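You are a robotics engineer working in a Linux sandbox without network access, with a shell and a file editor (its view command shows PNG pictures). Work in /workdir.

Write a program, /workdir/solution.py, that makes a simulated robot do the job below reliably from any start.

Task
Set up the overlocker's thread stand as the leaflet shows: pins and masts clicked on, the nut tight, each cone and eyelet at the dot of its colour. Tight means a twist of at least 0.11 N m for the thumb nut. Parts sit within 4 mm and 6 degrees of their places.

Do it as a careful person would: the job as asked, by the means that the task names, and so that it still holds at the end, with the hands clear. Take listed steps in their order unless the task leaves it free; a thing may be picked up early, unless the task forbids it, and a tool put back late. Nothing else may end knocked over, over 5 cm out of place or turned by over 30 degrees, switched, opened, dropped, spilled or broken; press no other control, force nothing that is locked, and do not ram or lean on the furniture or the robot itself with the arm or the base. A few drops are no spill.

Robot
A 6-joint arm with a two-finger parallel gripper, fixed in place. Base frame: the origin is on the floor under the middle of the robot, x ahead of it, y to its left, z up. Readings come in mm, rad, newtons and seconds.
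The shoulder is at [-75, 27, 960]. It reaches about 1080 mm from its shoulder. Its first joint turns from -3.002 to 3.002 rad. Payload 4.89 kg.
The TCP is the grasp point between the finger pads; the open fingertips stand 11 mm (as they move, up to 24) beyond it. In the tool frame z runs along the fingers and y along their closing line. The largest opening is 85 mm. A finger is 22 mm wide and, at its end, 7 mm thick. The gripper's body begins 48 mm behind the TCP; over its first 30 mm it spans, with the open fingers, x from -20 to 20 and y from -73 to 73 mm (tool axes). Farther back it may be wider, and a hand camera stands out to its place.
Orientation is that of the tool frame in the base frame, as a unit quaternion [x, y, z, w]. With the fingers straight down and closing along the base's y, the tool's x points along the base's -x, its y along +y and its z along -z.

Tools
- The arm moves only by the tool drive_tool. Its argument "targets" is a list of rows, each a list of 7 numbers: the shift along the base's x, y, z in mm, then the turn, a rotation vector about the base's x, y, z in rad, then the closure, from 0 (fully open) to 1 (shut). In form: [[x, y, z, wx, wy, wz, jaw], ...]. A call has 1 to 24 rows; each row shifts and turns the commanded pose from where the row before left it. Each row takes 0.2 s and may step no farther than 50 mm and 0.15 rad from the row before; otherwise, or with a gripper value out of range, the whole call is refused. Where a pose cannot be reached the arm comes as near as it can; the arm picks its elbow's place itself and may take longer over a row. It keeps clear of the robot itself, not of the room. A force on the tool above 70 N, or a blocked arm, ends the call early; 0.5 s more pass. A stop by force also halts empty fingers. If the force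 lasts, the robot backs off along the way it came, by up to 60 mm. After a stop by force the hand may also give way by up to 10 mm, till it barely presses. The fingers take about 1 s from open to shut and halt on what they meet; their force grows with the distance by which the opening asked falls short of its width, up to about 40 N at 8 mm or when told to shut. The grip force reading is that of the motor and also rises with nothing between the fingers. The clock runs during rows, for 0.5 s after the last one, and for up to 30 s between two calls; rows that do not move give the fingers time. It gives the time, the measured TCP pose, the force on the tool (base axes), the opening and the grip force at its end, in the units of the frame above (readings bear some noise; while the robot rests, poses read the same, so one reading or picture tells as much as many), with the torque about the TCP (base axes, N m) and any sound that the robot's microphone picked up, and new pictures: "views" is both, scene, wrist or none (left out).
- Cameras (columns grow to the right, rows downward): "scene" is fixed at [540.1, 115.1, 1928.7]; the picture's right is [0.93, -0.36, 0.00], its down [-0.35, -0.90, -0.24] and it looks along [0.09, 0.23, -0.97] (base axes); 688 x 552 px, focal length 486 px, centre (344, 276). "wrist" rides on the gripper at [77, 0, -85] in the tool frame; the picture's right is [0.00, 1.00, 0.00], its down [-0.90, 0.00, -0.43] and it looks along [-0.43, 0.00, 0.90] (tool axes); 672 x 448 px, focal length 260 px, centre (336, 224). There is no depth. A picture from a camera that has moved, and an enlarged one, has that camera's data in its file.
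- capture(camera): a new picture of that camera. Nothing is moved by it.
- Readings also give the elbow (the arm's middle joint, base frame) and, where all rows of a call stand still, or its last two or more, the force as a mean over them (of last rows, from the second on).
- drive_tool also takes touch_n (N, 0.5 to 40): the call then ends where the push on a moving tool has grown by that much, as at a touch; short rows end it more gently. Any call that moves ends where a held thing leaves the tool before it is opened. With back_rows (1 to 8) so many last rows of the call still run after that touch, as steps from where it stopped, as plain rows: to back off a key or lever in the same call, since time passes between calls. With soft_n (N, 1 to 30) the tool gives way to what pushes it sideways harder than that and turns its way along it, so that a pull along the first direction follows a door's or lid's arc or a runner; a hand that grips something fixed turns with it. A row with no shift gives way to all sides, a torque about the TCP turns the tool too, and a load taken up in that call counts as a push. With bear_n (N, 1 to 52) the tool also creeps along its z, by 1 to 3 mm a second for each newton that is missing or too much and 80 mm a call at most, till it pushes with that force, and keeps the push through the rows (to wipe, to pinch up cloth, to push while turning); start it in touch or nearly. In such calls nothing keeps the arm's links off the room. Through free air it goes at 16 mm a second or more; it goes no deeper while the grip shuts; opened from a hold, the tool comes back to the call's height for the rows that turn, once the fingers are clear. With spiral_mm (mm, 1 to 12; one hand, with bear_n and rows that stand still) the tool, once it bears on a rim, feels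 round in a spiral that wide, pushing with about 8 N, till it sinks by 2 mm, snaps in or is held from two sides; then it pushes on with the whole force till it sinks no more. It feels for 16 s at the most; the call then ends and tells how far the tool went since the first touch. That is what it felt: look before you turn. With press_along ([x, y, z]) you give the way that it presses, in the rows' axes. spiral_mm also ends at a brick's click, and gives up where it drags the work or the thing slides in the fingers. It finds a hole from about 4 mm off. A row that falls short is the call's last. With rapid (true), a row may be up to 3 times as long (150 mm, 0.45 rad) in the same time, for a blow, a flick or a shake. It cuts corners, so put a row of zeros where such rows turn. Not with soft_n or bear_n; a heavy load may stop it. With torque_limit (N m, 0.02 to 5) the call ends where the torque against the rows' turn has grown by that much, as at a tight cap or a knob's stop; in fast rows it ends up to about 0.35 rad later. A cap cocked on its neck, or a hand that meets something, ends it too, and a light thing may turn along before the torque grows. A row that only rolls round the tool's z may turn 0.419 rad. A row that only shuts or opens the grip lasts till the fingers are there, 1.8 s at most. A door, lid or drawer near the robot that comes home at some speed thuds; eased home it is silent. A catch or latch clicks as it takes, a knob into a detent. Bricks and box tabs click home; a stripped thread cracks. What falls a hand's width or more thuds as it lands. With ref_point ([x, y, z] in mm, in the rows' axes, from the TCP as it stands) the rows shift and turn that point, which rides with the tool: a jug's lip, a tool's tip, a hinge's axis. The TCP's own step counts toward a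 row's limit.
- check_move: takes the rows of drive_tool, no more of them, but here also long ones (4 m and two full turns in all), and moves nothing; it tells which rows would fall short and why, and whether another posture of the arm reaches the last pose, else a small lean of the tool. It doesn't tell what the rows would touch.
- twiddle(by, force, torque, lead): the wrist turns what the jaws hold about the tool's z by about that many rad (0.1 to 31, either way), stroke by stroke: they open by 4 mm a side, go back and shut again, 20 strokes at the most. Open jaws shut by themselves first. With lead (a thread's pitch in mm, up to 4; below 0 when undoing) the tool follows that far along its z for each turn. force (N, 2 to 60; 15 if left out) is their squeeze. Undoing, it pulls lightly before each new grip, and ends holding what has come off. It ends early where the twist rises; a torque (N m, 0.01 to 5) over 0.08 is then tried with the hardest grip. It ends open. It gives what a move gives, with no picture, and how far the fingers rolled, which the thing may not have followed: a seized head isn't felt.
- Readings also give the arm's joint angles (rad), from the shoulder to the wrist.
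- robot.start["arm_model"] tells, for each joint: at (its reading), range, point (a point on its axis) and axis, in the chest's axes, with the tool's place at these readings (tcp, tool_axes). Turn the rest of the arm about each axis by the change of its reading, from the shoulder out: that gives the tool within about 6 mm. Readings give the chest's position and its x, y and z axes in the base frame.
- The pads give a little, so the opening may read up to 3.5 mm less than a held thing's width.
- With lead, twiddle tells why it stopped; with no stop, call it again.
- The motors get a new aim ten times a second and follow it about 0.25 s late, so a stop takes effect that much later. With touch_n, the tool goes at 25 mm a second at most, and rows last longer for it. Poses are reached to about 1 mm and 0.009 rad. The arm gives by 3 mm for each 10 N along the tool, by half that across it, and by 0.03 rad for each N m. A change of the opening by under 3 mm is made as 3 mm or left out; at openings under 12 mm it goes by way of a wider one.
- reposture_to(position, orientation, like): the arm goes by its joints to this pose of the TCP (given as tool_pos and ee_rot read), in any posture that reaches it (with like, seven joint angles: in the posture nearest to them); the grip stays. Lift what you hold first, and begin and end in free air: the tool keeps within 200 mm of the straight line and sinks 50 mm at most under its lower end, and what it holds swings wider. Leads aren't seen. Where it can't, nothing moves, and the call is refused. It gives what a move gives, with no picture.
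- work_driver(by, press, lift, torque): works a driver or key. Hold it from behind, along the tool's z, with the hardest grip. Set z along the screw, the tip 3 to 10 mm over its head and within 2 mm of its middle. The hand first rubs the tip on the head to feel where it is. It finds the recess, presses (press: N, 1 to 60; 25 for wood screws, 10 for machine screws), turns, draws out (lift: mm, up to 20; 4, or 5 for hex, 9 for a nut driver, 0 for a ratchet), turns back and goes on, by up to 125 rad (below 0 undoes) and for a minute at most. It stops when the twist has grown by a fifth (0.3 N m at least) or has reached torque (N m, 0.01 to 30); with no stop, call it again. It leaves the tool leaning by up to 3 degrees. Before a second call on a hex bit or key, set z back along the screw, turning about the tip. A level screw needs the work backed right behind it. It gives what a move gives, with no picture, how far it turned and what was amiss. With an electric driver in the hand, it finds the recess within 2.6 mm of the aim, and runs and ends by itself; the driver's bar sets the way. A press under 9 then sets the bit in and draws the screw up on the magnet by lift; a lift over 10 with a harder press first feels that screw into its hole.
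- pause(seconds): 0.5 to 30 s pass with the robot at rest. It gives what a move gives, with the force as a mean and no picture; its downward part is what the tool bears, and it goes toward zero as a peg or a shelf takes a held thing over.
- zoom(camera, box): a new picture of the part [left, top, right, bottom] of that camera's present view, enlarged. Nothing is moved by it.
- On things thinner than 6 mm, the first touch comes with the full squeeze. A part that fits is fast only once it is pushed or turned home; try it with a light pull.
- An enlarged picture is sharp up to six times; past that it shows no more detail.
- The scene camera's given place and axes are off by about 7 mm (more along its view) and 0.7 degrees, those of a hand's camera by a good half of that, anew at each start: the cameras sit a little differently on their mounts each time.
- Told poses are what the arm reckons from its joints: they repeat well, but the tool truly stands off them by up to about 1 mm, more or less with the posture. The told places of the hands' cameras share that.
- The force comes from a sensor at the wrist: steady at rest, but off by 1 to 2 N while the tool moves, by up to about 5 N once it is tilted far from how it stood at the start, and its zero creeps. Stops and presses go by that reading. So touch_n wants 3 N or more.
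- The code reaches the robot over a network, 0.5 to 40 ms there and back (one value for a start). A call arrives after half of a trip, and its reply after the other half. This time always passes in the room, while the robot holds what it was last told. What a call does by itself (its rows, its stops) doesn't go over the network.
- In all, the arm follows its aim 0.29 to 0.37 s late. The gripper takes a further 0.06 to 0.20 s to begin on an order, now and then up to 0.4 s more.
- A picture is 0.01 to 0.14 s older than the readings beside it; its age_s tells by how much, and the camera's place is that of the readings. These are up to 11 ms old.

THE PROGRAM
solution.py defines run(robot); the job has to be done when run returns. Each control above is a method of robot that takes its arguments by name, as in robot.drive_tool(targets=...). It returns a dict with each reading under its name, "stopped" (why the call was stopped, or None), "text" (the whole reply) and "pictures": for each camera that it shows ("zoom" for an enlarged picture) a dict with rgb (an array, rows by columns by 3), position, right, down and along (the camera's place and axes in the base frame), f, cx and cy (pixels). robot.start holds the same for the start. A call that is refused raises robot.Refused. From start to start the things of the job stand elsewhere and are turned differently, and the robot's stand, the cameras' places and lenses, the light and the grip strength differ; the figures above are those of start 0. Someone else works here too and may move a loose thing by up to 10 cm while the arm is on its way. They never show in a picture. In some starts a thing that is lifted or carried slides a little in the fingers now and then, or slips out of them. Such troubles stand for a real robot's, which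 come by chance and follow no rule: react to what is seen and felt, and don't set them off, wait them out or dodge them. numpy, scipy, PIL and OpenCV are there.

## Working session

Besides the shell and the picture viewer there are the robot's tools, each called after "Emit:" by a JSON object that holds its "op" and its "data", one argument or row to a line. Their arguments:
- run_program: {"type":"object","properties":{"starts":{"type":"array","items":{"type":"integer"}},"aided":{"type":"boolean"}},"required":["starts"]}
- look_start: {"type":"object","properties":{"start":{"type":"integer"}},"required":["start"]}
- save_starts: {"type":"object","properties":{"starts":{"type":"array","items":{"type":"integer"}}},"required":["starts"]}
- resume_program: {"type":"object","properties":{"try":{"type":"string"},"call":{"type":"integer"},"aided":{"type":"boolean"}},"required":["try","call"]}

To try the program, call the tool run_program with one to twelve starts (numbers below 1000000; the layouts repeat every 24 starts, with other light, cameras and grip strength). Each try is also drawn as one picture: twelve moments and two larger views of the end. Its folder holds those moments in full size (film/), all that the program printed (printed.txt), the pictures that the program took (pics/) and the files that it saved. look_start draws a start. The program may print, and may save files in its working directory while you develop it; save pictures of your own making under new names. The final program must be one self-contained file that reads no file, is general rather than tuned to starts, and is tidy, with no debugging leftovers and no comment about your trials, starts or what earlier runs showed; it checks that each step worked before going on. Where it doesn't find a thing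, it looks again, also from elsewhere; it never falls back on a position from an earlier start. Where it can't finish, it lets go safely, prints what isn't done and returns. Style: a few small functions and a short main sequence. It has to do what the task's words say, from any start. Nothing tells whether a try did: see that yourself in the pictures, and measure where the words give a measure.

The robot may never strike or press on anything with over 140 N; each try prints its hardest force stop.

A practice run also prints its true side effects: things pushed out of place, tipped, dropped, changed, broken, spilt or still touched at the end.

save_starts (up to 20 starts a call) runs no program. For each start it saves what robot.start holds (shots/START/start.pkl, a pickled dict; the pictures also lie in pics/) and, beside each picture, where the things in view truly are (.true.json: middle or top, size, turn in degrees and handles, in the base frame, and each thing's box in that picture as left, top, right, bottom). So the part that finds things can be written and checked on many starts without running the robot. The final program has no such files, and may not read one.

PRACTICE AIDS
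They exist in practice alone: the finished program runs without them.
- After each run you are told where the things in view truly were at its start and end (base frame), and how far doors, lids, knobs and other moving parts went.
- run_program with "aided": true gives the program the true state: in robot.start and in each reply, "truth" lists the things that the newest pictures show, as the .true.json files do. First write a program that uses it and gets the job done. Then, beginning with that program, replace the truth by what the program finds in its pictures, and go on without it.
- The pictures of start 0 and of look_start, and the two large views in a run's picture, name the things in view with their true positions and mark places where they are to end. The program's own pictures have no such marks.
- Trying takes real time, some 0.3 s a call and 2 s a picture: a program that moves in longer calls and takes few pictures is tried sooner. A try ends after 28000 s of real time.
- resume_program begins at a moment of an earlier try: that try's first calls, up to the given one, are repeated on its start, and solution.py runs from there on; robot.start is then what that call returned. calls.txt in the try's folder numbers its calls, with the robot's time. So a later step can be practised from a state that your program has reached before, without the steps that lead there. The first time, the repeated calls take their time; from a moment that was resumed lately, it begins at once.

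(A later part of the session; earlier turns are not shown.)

```bash
cd /workdir; cat > dev/ends.py <<'EOF'
import sys, glob, cv2, numpy as np
tiles = []
for d in sorted(glob.glob(f'/workdir/runs/{sys.argv[1]}_start*')):
    f = sorted(glob.glob(d + '/pics/*_wrist.png'), key=lambda f: int(f.split('/')[-1].split('_')[0]))[-1]
    a = cv2.resize(cv2.imread(f), (450, 300))
    b = cv2.imread(d + '/film.png')[600:, 70:570]; b = cv2.resize(b, (375, 300))
    t = np.hstack([a, b]); cv2.putText(t, d.split('start')[-1], (5, 22), 0, 0.8, (0, 0, 255), 2); tiles.append(t)
cv2.imwrite(f'/workdir/ends_{sys.argv[1]}.png', np.vstack([np.hstack(tiles[i:i + 2]) for i in range(0, len(tiles), 2)]))
EOF
python3 dev/ends.py 051; cmp solution.py bak/final_051.py && echo same
```

```text
same
```

View /workdir/ends_051.png

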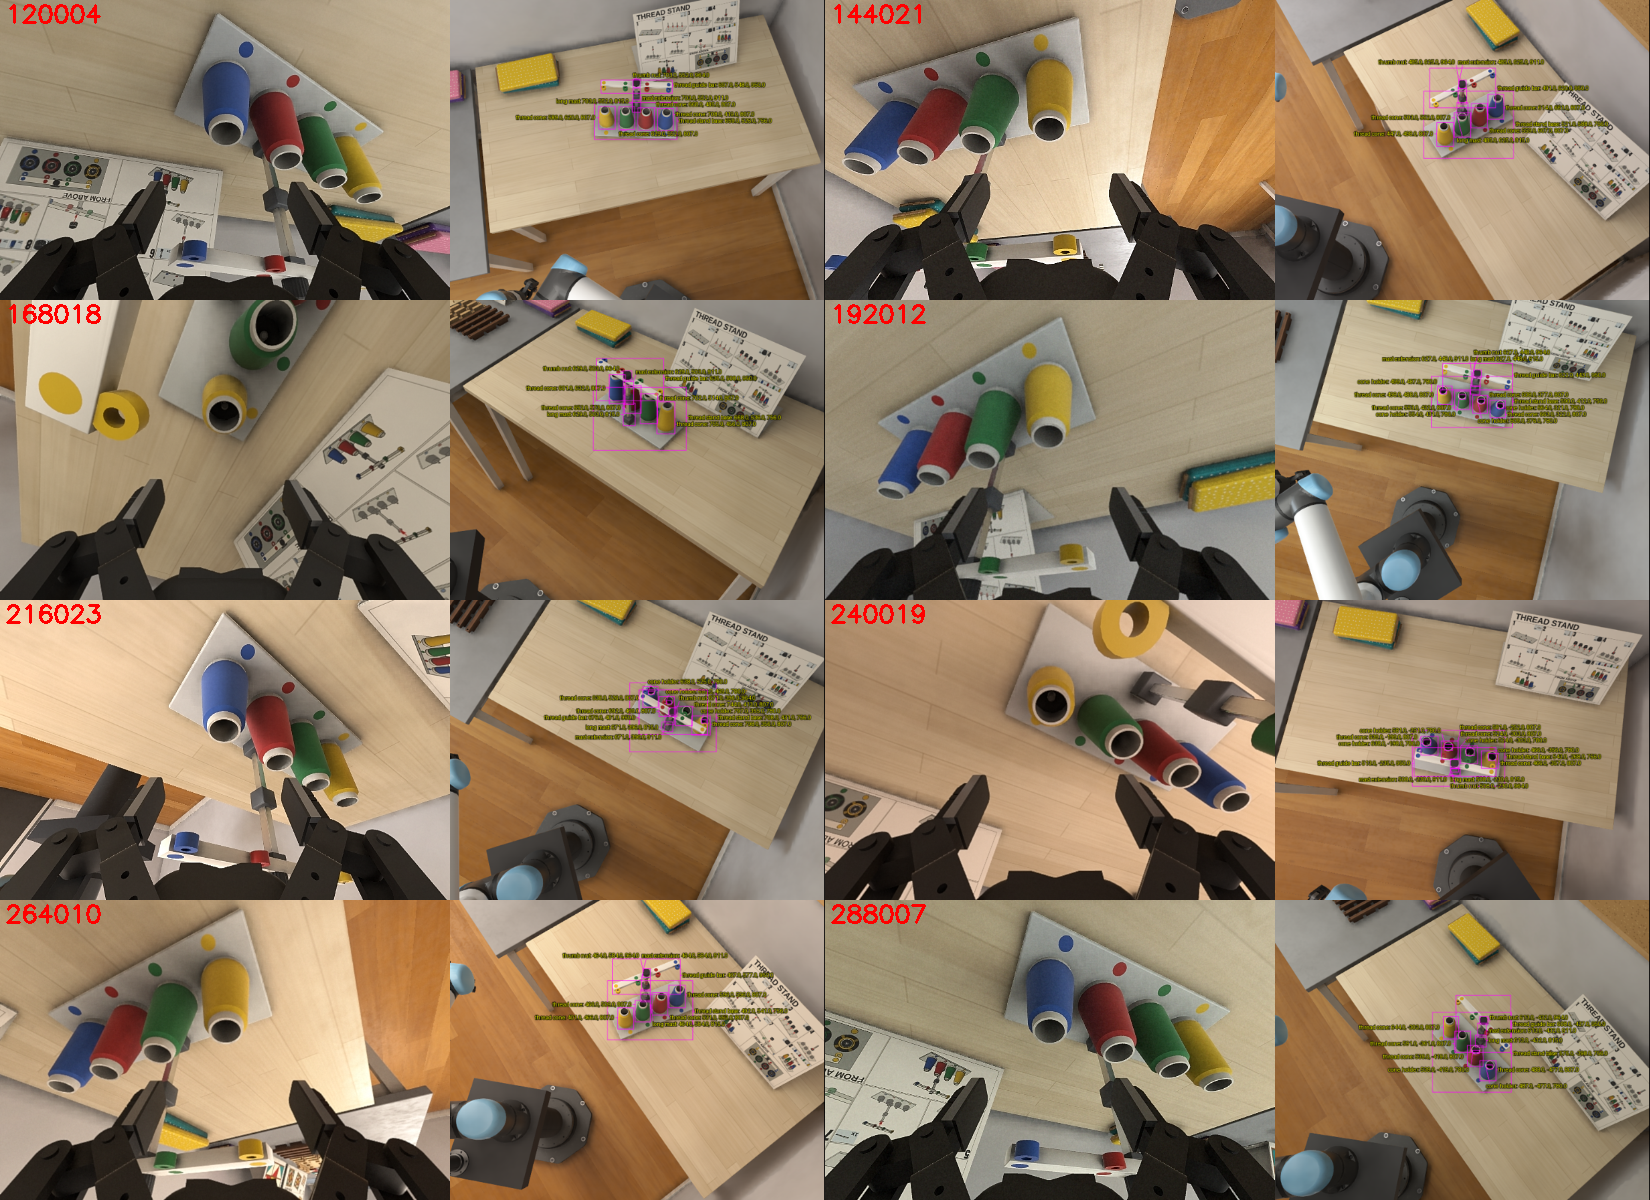

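Emit:
{"op": "run_program", "data": {
  "starts": [312005,336001,360002,384020,408015,432009,456008,480011]
}}

```text
start 312005: the program ran to its end; ended at 1202 s after 535 calls; force stops 0; side effects: none; picture: runs/052_start312005/film.png
truly, at the start (base frame, mm): thread stand base middle [608.0, 559.0, 756.0], turned -46.0 degrees; cone holder middle [961.0, 366.0, 756.0], turned -51.0 degrees; thread cone middle [300.0, 953.0, 795.0], turned -139.0 degrees; cone holder middle [754.0, 279.0, 756.0], turned -12.0 degrees; thread cone middle [332.0, 700.0, 795.0], turned 174.0 degrees; cone holder middle [871.0, 481.0, 756.0], turned -37.0 degrees; thread cone middle [499.0, 783.0, 795.0], turned 71.0 degrees; cone holder middle [829.0, 97.0, 756.0], turned 29.0 degrees; thread cone middle [278.0, 796.0, 795.0], turned 148.0 degrees; thread guide bar middle [500.0, 434.0, 746.0], turned 136.0 degrees; long mast middle [951.0, 177.0, 752.0], turned -86.0 degrees; mast extension middle [878.0, 290.0, 796.0], turned -29.0 degrees; spool pin middle [116.0, 763.0, 748.0], turned 179.0 degrees; spool pin middle [220.0, 719.0, 748.0], turned 170.0 degrees; spool pin middle [260.0, 618.0, 748.0], turned -127.0 degrees; spool pin middle [378.0, 587.0, 748.0], turned -120.0 degrees
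truly, at the end (base frame, mm): thread stand base middle [608.0, 559.0, 756.0], turned -46.0 degrees; cone holder middle [680.0, 465.0, 780.0], turned -82.0 degrees; thread cone middle [518.0, 633.0, 807.0], turned -170.0 degrees; cone holder middle [572.0, 577.0, 780.0], turned -28.0 degrees; thread cone middle [572.0, 578.0, 807.0], turned -173.0 degrees; cone holder middle [626.0, 521.0, 780.0], turned -53.0 degrees; thread cone middle [627.0, 521.0, 807.0], turned 100.0 degrees; cone holder middle [517.0, 633.0, 780.0], turned 43.0 degrees; thread cone middle [681.0, 465.0, 807.0], turned 161.0 degrees; thread guide bar middle [639.0, 590.0, 950.0], turned -46.0 degrees; long mast middle [645.0, 594.0, 815.0], turned -46.0 degrees; mast extension middle [645.0, 594.0, 911.0], turned 44.0 degrees; thumb nut middle [645.0, 594.0, 964.0], turned 5.0 degrees
The thread stand is set up.

start 336001: the program ran to its end; ended at 1712 s after 717 calls; force stops 0; side effects: none; picture: runs/052_start336001/film.png
truly, at the start (base frame, mm): thread stand base middle [729.0, 507.0, 756.0], turned 116.0 degrees; cone holder middle [543.0, 339.0, 756.0], turned 114.0 degrees; thread cone middle [448.0, 826.0, 795.0], turned -32.0 degrees; cone holder middle [856.0, 100.0, 756.0], turned -51.0 degrees; thread cone middle [483.0, 628.0, 795.0], turned -58.0 degrees; cone holder middle [885.0, 298.0, 756.0], turned -2.0 degrees; thread cone middle [541.0, 732.0, 795.0], turned -12.0 degrees; cone holder middle [992.0, 258.0, 756.0], turned -32.0 degrees; thread cone middle [381.0, 740.0, 795.0], turned 153.0 degrees; thread guide bar middle [637.0, 354.0, 746.0], turned 133.0 degrees; long mast middle [1098.0, 233.0, 752.0], turned -48.0 degrees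; mast extension middle [1018.0, 151.0, 796.0], turned -45.0 degrees; spool pin middle [258.0, 705.0, 748.0], turned 126.0 degrees; spool pin middle [333.0, 524.0, 748.0], turned 177.0 degrees; spool pin middle [394.0, 576.0, 748.0], turned -92.0 degrees; spool pin middle [453.0, 521.0, 748.0], turned 169.0 degrees
truly, at the end (base frame, mm): thread stand base middle [722.0, 504.0, 756.0], turned 115.0 degrees; thread cone middle [784.0, 403.0, 807.0], turned 68.0 degrees; thread cone middle [751.0, 475.0, 807.0], turned -21.0 degrees; thread cone middle [717.0, 545.0, 807.0], turned -1.0 degrees; cone holder middle [784.0, 403.0, 780.0], turned 23.0 degrees; thread cone middle [684.0, 616.0, 807.0], turned -35.0 degrees; thread guide bar middle [682.0, 484.0, 950.0], turned 115.0 degrees; long mast middle [676.0, 482.0, 815.0], turned -155.0 degrees; mast extension middle [676.0, 482.0, 911.0], turned -65.0 degrees; thumb nut middle [676.0, 482.0, 964.0], turned 126.0 degrees
Setback: something has been moved.
Setback: the arm stopped short (stopped in row 9: the held thing left the tool; the commanded pose is now the measured one).
Setback: the mast extension slipped out of the fingers.
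Setback: the arm stopped short (stopped in row 3: the held thing left the tool; the commanded pose is now the measured one).
Setback: the arm stopped short (stopped in row 15: the held thing left the tool; the commanded pose is now the measured one).
The thread stand is set up.

start 360002: the program ran to its end; ended at 1153 s after 540 calls; force stops 0; side effects: none; picture: runs/052_start360002/film.png
truly, at the start (base frame, mm): thread stand base middle [592.0, 577.0, 756.0], turned -133.0 degrees; cone holder middle [726.0, 286.0, 756.0], turned 63.0 degrees; thread cone middle [490.0, 899.0, 795.0], turned 52.0 degrees; cone holder middle [822.0, 230.0, 756.0], turned -149.0 degrees; thread cone middle [409.0, 663.0, 795.0], turned -177.0 degrees; cone holder middle [779.0, 416.0, 756.0], turned -119.0 degrees; thread cone middle [545.0, 790.0, 795.0], turned -167.0 degrees; cone holder middle [839.0, 334.0, 756.0], turned 71.0 degrees; thread cone middle [279.0, 869.0, 795.0], turned 112.0 degrees; thread guide bar middle [663.0, 190.0, 746.0], turned -59.0 degrees; long mast middle [1010.0, 264.0, 752.0], turned -178.0 degrees; mast extension middle [903.0, 244.0, 796.0], turned -48.0 degrees; spool pin middle [230.0, 760.0, 749.0], turned -50.0 degrees; spool pin middle [323.0, 743.0, 748.0], turned 106.0 degrees; spool pin middle [324.0, 529.0, 748.0], turned 166.0 degrees; spool pin middle [403.0, 444.0, 749.0], turned 36.0 degrees
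truly, at the end (base frame, mm): thread stand base middle [592.0, 576.0, 756.0], turned -133.0 degrees; cone holder middle [608.0, 614.0, 780.0], turned 79.0 degrees; thread cone middle [660.0, 671.0, 807.0], turned -37.0 degrees; cone holder middle [503.0, 500.0, 780.0], turned -116.0 degrees; thread cone middle [607.0, 614.0, 807.0], turned 125.0 degrees; cone holder middle [556.0, 557.0, 780.0], turned -103.0 degrees; thread cone middle [555.0, 557.0, 807.0], turned 135.0 degrees; cone holder middle [661.0, 671.0, 780.0], turned 103.0 degrees; thread cone middle [502.0, 501.0, 807.0], turned 39.0 degrees; thread guide bar middle [624.0, 547.0, 950.0], turned -133.0 degrees; long mast middle [629.0, 542.0, 815.0], turned -43.0 degrees; mast extension middle [629.0, 542.0, 911.0], turned -43.0 degrees; thumb nut middle [629.0, 542.0, 964.0], turned 71.0 degrees
The thread stand is set up.

start 384020: the program ran to its end; ended at 1651 s after 659 calls; force stops 0; side effects: none; picture: runs/052_start384020/film.png
truly, at the start (base frame, mm): thread stand base middle [547.0, 590.0, 756.0], turned -135.0 degrees; cone holder middle [819.0, 126.0, 756.0], turned -132.0 degrees; thread cone middle [249.0, 927.0, 795.0], turned 56.0 degrees; cone holder middle [680.0, 509.0, 756.0], turned 69.0 degrees; thread cone middle [361.0, 727.0, 795.0], turned -140.0 degrees; cone holder middle [831.0, 417.0, 756.0], turned -145.0 degrees; thread cone middle [489.0, 799.0, 795.0], turned 23.0 degrees; cone holder middle [813.0, 280.0, 756.0], turned 21.0 degrees; thread cone middle [209.0, 816.0, 795.0], turned 59.0 degrees; thread guide bar middle [605.0, 326.0, 746.0], turned -90.0 degrees; long mast middle [902.0, 334.0, 752.0], turned -13.0 degrees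; mast extension middle [716.0, 229.0, 796.0], turned -79.0 degrees; spool pin middle [130.0, 717.0, 748.0], turned -149.0 degrees; spool pin middle [276.0, 758.0, 748.0], turned 172.0 degrees; spool pin middle [222.0, 658.0, 749.0], turned -137.0 degrees; spool pin middle [408.0, 436.0, 749.0], turned 121.0 degrees
truly, at the end (base frame, mm): thread stand base middle [547.0, 590.0, 756.0], turned -135.0 degrees; thread cone middle [621.0, 680.0, 807.0], turned -46.0 degrees; thread cone middle [566.0, 626.0, 807.0], turned 146.0 degrees; thread cone middle [510.0, 571.0, 807.0], turned -52.0 degrees; thread cone middle [455.0, 516.0, 807.0], turned -30.0 degrees; thread guide bar middle [578.0, 559.0, 950.0], turned -135.0 degrees; long mast middle [583.0, 554.0, 815.0], turned -134.0 degrees; mast extension middle [583.0, 554.0, 911.0], turned -44.0 degrees; thumb nut middle [583.0, 554.0, 964.0], turned -83.0 degrees
Setback: the arm stopped short (out of reach).
Setback: the spool pin is not where it was.
Setback: the cone holder is not where it should be.
The thread stand is set up.

start 408015: the program ran to its end; ended at 1312 s after 581 calls; force stops 0; side effects: none; picture: runs/052_start408015/film.png
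truly, at the start (base frame, mm): thread stand base middle [710.0, 600.0, 756.0], turned 53.0 degrees; cone holder middle [802.0, 438.0, 756.0], turned -8.0 degrees; thread cone middle [340.0, 833.0, 795.0], turned -52.0 degrees; cone holder middle [765.0, 83.0, 756.0], turned 46.0 degrees; thread cone middle [469.0, 597.0, 795.0], turned -158.0 degrees; cone holder middle [793.0, 313.0, 756.0], turned 122.0 degrees; thread cone middle [595.0, 712.0, 795.0], turned -149.0 degrees; cone holder middle [823.0, -42.0, 756.0], turned 171.0 degrees; thread cone middle [422.0, 764.0, 795.0], turned -124.0 degrees; thread guide bar middle [652.0, 253.0, 746.0], turned -19.0 degrees; long mast middle [986.0, 216.0, 752.0], turned -121.0 degrees; mast extension middle [871.0, 120.0, 796.0], turned -33.0 degrees; spool pin middle [197.0, 669.0, 748.0], turned 120.0 degrees; spool pin middle [331.0, 687.0, 748.0], turned -84.0 degrees; spool pin middle [417.0, 437.0, 748.0], turned 110.0 degrees; spool pin middle [506.0, 373.0, 749.0], turned -100.0 degrees
truly, at the end (base frame, mm): thread stand base middle [679.0, 578.0, 756.0], turned 55.0 degrees; cone holder middle [623.0, 475.0, 780.0], turned 3.0 degrees; thread cone middle [622.0, 475.0, 807.0], turned 4.0 degrees; cone holder middle [667.0, 539.0, 780.0], turned 70.0 degrees; thread cone middle [667.0, 538.0, 807.0], turned -87.0 degrees; thread cone middle [712.0, 602.0, 807.0], turned -78.0 degrees; thread cone middle [757.0, 666.0, 807.0], turned -83.0 degrees; thread guide bar middle [643.0, 604.0, 950.0], turned 55.0 degrees; long mast middle [637.0, 607.0, 815.0], turned 55.0 degrees; mast extension middle [637.0, 607.0, 911.0], turned -35.0 degrees; thumb nut middle [637.0, 607.0, 964.0], turned -101.0 degrees
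Setback: the arm stopped short (stopped in row 9: the held thing left the tool; the commanded pose is now the measured one).
The thread stand is set up.

start 432009: the program ran to its end; ended at 1546 s after 665 calls; force stops 0; side effects: none; picture: runs/052_start432009/film.png
truly, at the start (base frame, mm): thread stand base middle [681.0, 585.0, 756.0], turned -131.0 degrees; cone holder middle [764.0, 271.0, 756.0], turned -118.0 degrees; thread cone middle [506.0, 809.0, 795.0], turned 83.0 degrees; cone holder middle [795.0, -17.0, 756.0], turned -147.0 degrees; thread cone middle [392.0, 590.0, 795.0], turned 35.0 degrees; cone holder middle [1023.0, 91.0, 756.0], turned 103.0 degrees; thread cone middle [540.0, 678.0, 795.0], turned -49.0 degrees; cone holder middle [652.0, 334.0, 756.0], turned -143.0 degrees; thread cone middle [352.0, 768.0, 795.0], turned -167.0 degrees; thread guide bar middle [817.0, 387.0, 746.0], turned 143.0 degrees; long mast middle [846.0, 189.0, 752.0], turned -180.0 degrees; mast extension middle [948.0, 153.0, 796.0], turned -57.0 degrees; spool pin middle [274.0, 583.0, 748.0], turned -124.0 degrees; spool pin middle [351.0, 502.0, 748.0], turned 110.0 degrees; spool pin middle [404.0, 438.0, 749.0], turned -149.0 degrees; spool pin middle [554.0, 313.0, 749.0], turned 60.0 degrees
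truly, at the end (base frame, mm): thread stand base middle [681.0, 585.0, 756.0], turned -131.0 degrees; cone holder middle [646.0, 564.0, 780.0], turned -99.0 degrees; thread cone middle [750.0, 680.0, 807.0], turned 94.0 degrees; thread cone middle [697.0, 622.0, 807.0], turned -21.0 degrees; cone holder middle [595.0, 506.0, 780.0], turned 138.0 degrees; thread cone middle [647.0, 563.0, 807.0], turned -102.0 degrees; thread cone middle [595.0, 505.0, 807.0], turned 122.0 degrees; thread guide bar middle [714.0, 556.0, 950.0], turned -132.0 degrees; long mast middle [719.0, 552.0, 815.0], turned -41.0 degrees; thumb nut middle [719.0, 552.0, 964.0], turned -176.0 degrees
Setback: something has been moved.
Setback: the arm stopped short (stopped in row 5: the held thing left the tool; the commanded pose is now the measured one).
Setback: the arm stopped short (stopped in row 5: the held thing left the tool; the commanded pose is now the measured one).
The thread stand is set up.

start 456008: the program ran to its end; ended at 1449 s after 605 calls; force stops 0; side effects: none; picture: runs/052_start456008/film.png
truly, at the start (base frame, mm): thread stand base middle [558.0, -409.0, 756.0], turned -137.0 degrees; cone holder middle [307.0, -540.0, 756.0], turned 85.0 degrees; thread cone middle [946.0, -180.0, 795.0], turned -84.0 degrees; cone holder middle [340.0, -818.0, 756.0], turned -12.0 degrees; thread cone middle [685.0, -188.0, 795.0], turned -139.0 degrees; cone holder middle [435.0, -298.0, 756.0], turned 113.0 degrees; thread cone middle [864.0, -265.0, 795.0], turned -115.0 degrees; cone holder middle [461.0, -694.0, 756.0], turned -131.0 degrees; thread cone middle [824.0, -107.0, 795.0], turned 176.0 degrees; thread guide bar middle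 [253.0, -402.0, 746.0], turned 40.0 degrees; long mast middle [272.0, -682.0, 752.0], turned -141.0 degrees; mast extension middle [379.0, -619.0, 796.0], turned -136.0 degrees; spool pin middle [748.0, 28.0, 748.0], turned 79.0 degrees; spool pin middle [715.0, -90.0, 748.0], turned 178.0 degrees; spool pin middle [650.0, -34.0, 748.0], turned 134.0 degrees; spool pin middle [475.0, -207.0, 749.0], turned -82.0 degrees
truly, at the end (base frame, mm): thread stand base middle [558.0, -409.0, 756.0], turned -137.0 degrees; cone holder middle [635.0, -320.0, 780.0], turned 146.0 degrees; thread cone middle [635.0, -320.0, 807.0], turned -119.0 degrees; cone holder middle [464.0, -480.0, 780.0], turned -29.0 degrees; thread cone middle [578.0, -373.0, 807.0], turned -126.0 degrees; cone holder middle [578.0, -373.0, 780.0], turned 81.0 degrees; thread cone middle [522.0, -426.0, 807.0], turned -103.0 degrees; cone holder middle [521.0, -426.0, 780.0], turned -148.0 degrees; thread cone middle [463.0, -479.0, 807.0], turned 174.0 degrees; thread guide bar middle [588.0, -442.0, 950.0], turned -137.0 degrees; long mast middle [592.0, -447.0, 815.0], turned 132.0 degrees; mast extension middle [592.0, -447.0, 911.0], turned -137.0 degrees; thumb nut middle [592.0, -447.0, 964.0], turned 2.0 degrees
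Setback: the arm stopped short (stopped in row 24: the held thing left the tool; the commanded pose is now the measured one).
The thread stand is set up.

start 480011: the program ran to its end; ended at 1283 s after 573 calls; force stops 0; side effects: none; picture: runs/052_start480011/film.png
truly, at the start (base frame, mm): thread stand base middle [659.0, 328.0, 756.0], turned -42.0 degrees; cone holder middle [644.0, 130.0, 756.0], turned 63.0 degrees; thread cone middle [501.0, 741.0, 795.0], turned -52.0 degrees; cone holder middle [770.0, -53.0, 756.0], turned -71.0 degrees; thread cone middle [451.0, 536.0, 795.0], turned 25.0 degrees; cone holder middle [1042.0, 174.0, 756.0], turned 109.0 degrees; thread cone middle [591.0, 656.0, 795.0], turned 105.0 degrees; cone holder middle [746.0, 433.0, 756.0], turned -37.0 degrees; thread cone middle [412.0, 625.0, 795.0], turned 134.0 degrees; thread guide bar middle [850.0, -3.0, 746.0], turned 136.0 degrees; long mast middle [902.0, 186.0, 752.0], turned -39.0 degrees; mast extension middle [889.0, 111.0, 796.0], turned -9.0 degrees; spool pin middle [333.0, 520.0, 748.0], turned -107.0 degrees; spool pin middle [250.0, 494.0, 749.0], turned 168.0 degrees; spool pin middle [375.0, 397.0, 749.0], turned -15.0 degrees; spool pin middle [495.0, 251.0, 749.0], turned -64.0 degrees
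truly, at the end (base frame, mm): thread stand base middle [659.0, 328.0, 756.0], turned -42.0 degrees; cone holder middle [679.0, 291.0, 780.0], turned 65.0 degrees; thread cone middle [564.0, 396.0, 807.0], turned -79.0 degrees; cone holder middle [738.0, 239.0, 780.0], turned -53.0 degrees; thread cone middle [622.0, 344.0, 807.0], turned -2.0 degrees; cone holder middle [564.0, 396.0, 780.0], turned 112.0 degrees; thread cone middle [678.0, 292.0, 807.0], turned 78.0 degrees; thread cone middle [737.0, 240.0, 807.0], turned 108.0 degrees; thread guide bar middle [688.0, 360.0, 950.0], turned -43.0 degrees; long mast middle [693.0, 366.0, 815.0], turned -132.0 degrees; mast extension middle [693.0, 366.0, 911.0], turned 48.0 degrees; thumb nut middle [693.0, 366.0, 964.0], turned 153.0 degrees
Setback: the arm stopped short (stopped in row 6: the held thing left the tool; the commanded pose is now the measured one).
The thread stand is set up.
```

```bash
cd /workdir; python3 dev/ends.py 052; cmp solution.py bak/final_051.py && echo same
```

```text
same
```

View /workdir/ends_052.png

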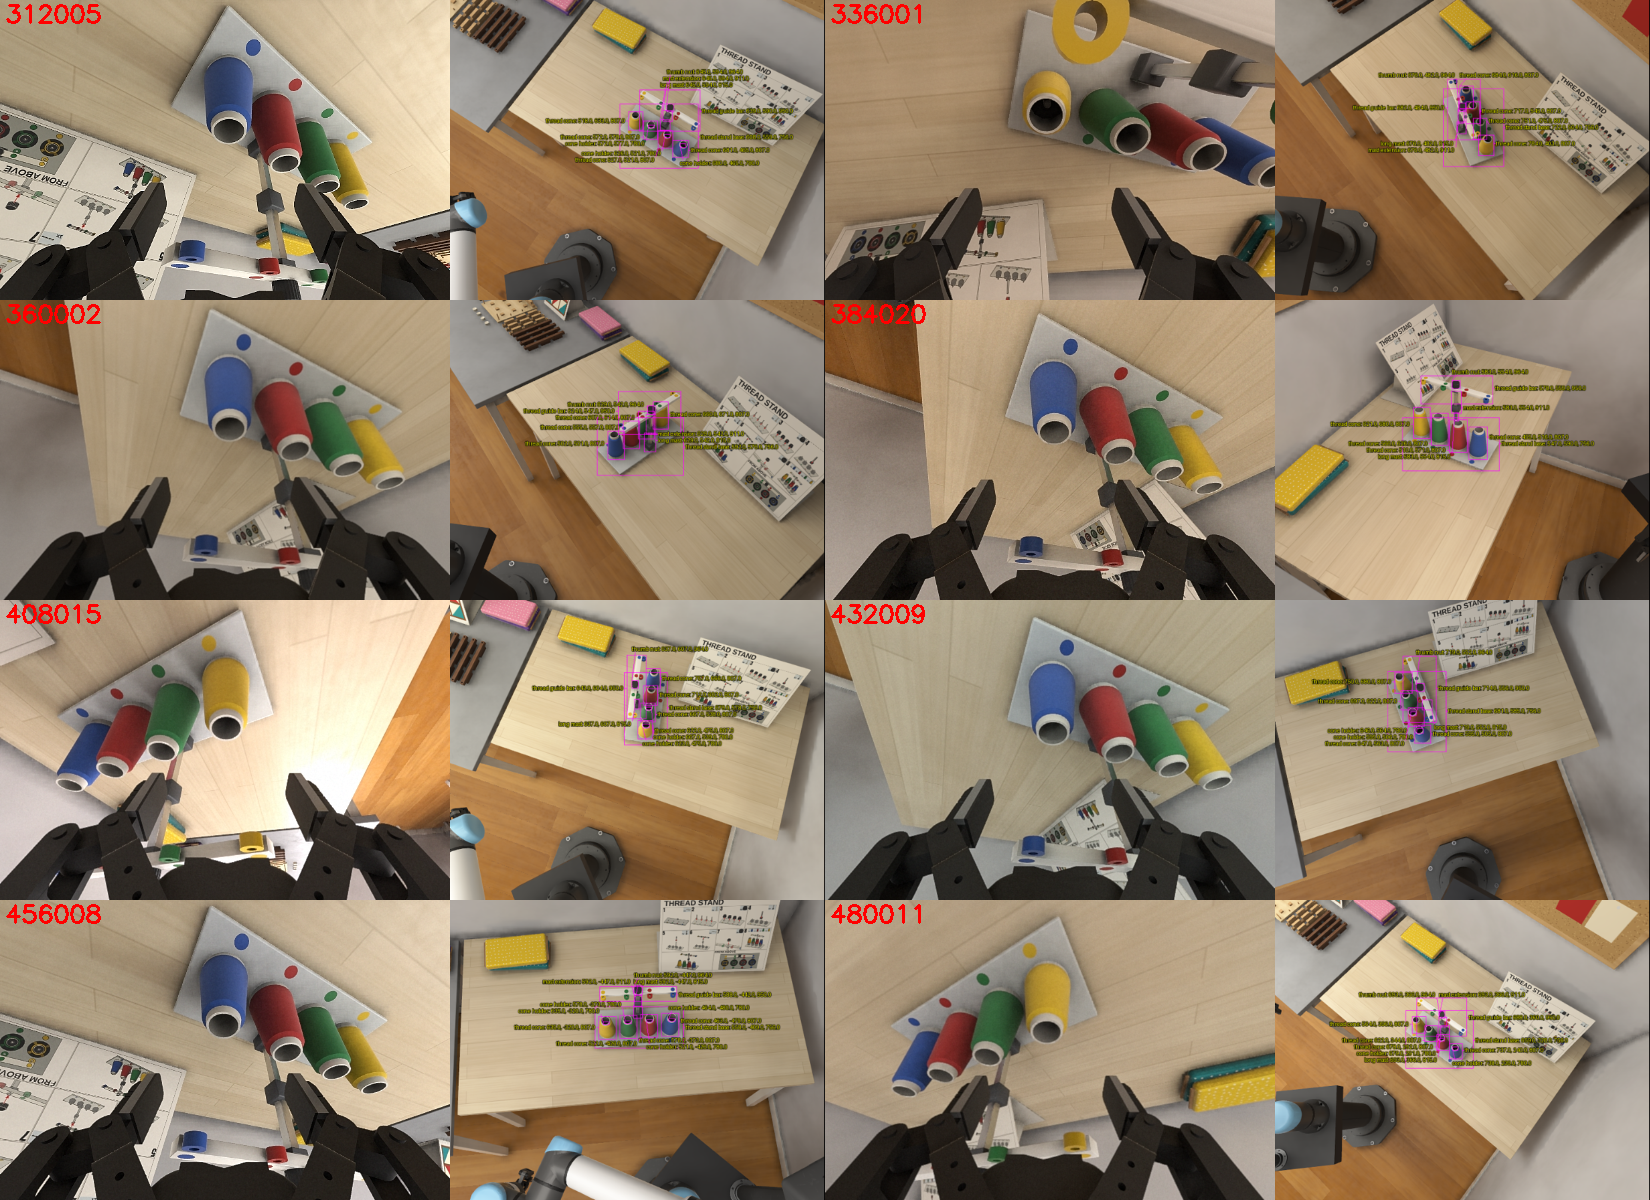

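```bash
cd /workdir; cmp solution.py runs/052_start480011/solution.py && cmp solution.py runs/051_start120004/solution.py && echo "identical to the tried file"; grep -n -i -E "#DEV|open\(|pickle|truth|imread|np\.load|RESTORE|CHECKPOINT" solution.py; grep -n "print(" solution.py; python3 -c "import solution; print(solution.run)"; grep -l -E "left the tool|slipped out" runs/05[12]_*/printed.txt | wc -l; grep -c "is set up" runs/05[12]_*/printed.txt | grep -c ":1"
```

```text
identical to the tried file
2149:                print(f"Setback: {setback}.")
2172:        print(f"Not done: {', '.join(undone)}." if undone else "The thread stand is set up.")
<function run at 0x7fbf961a0b80>
9
16
```

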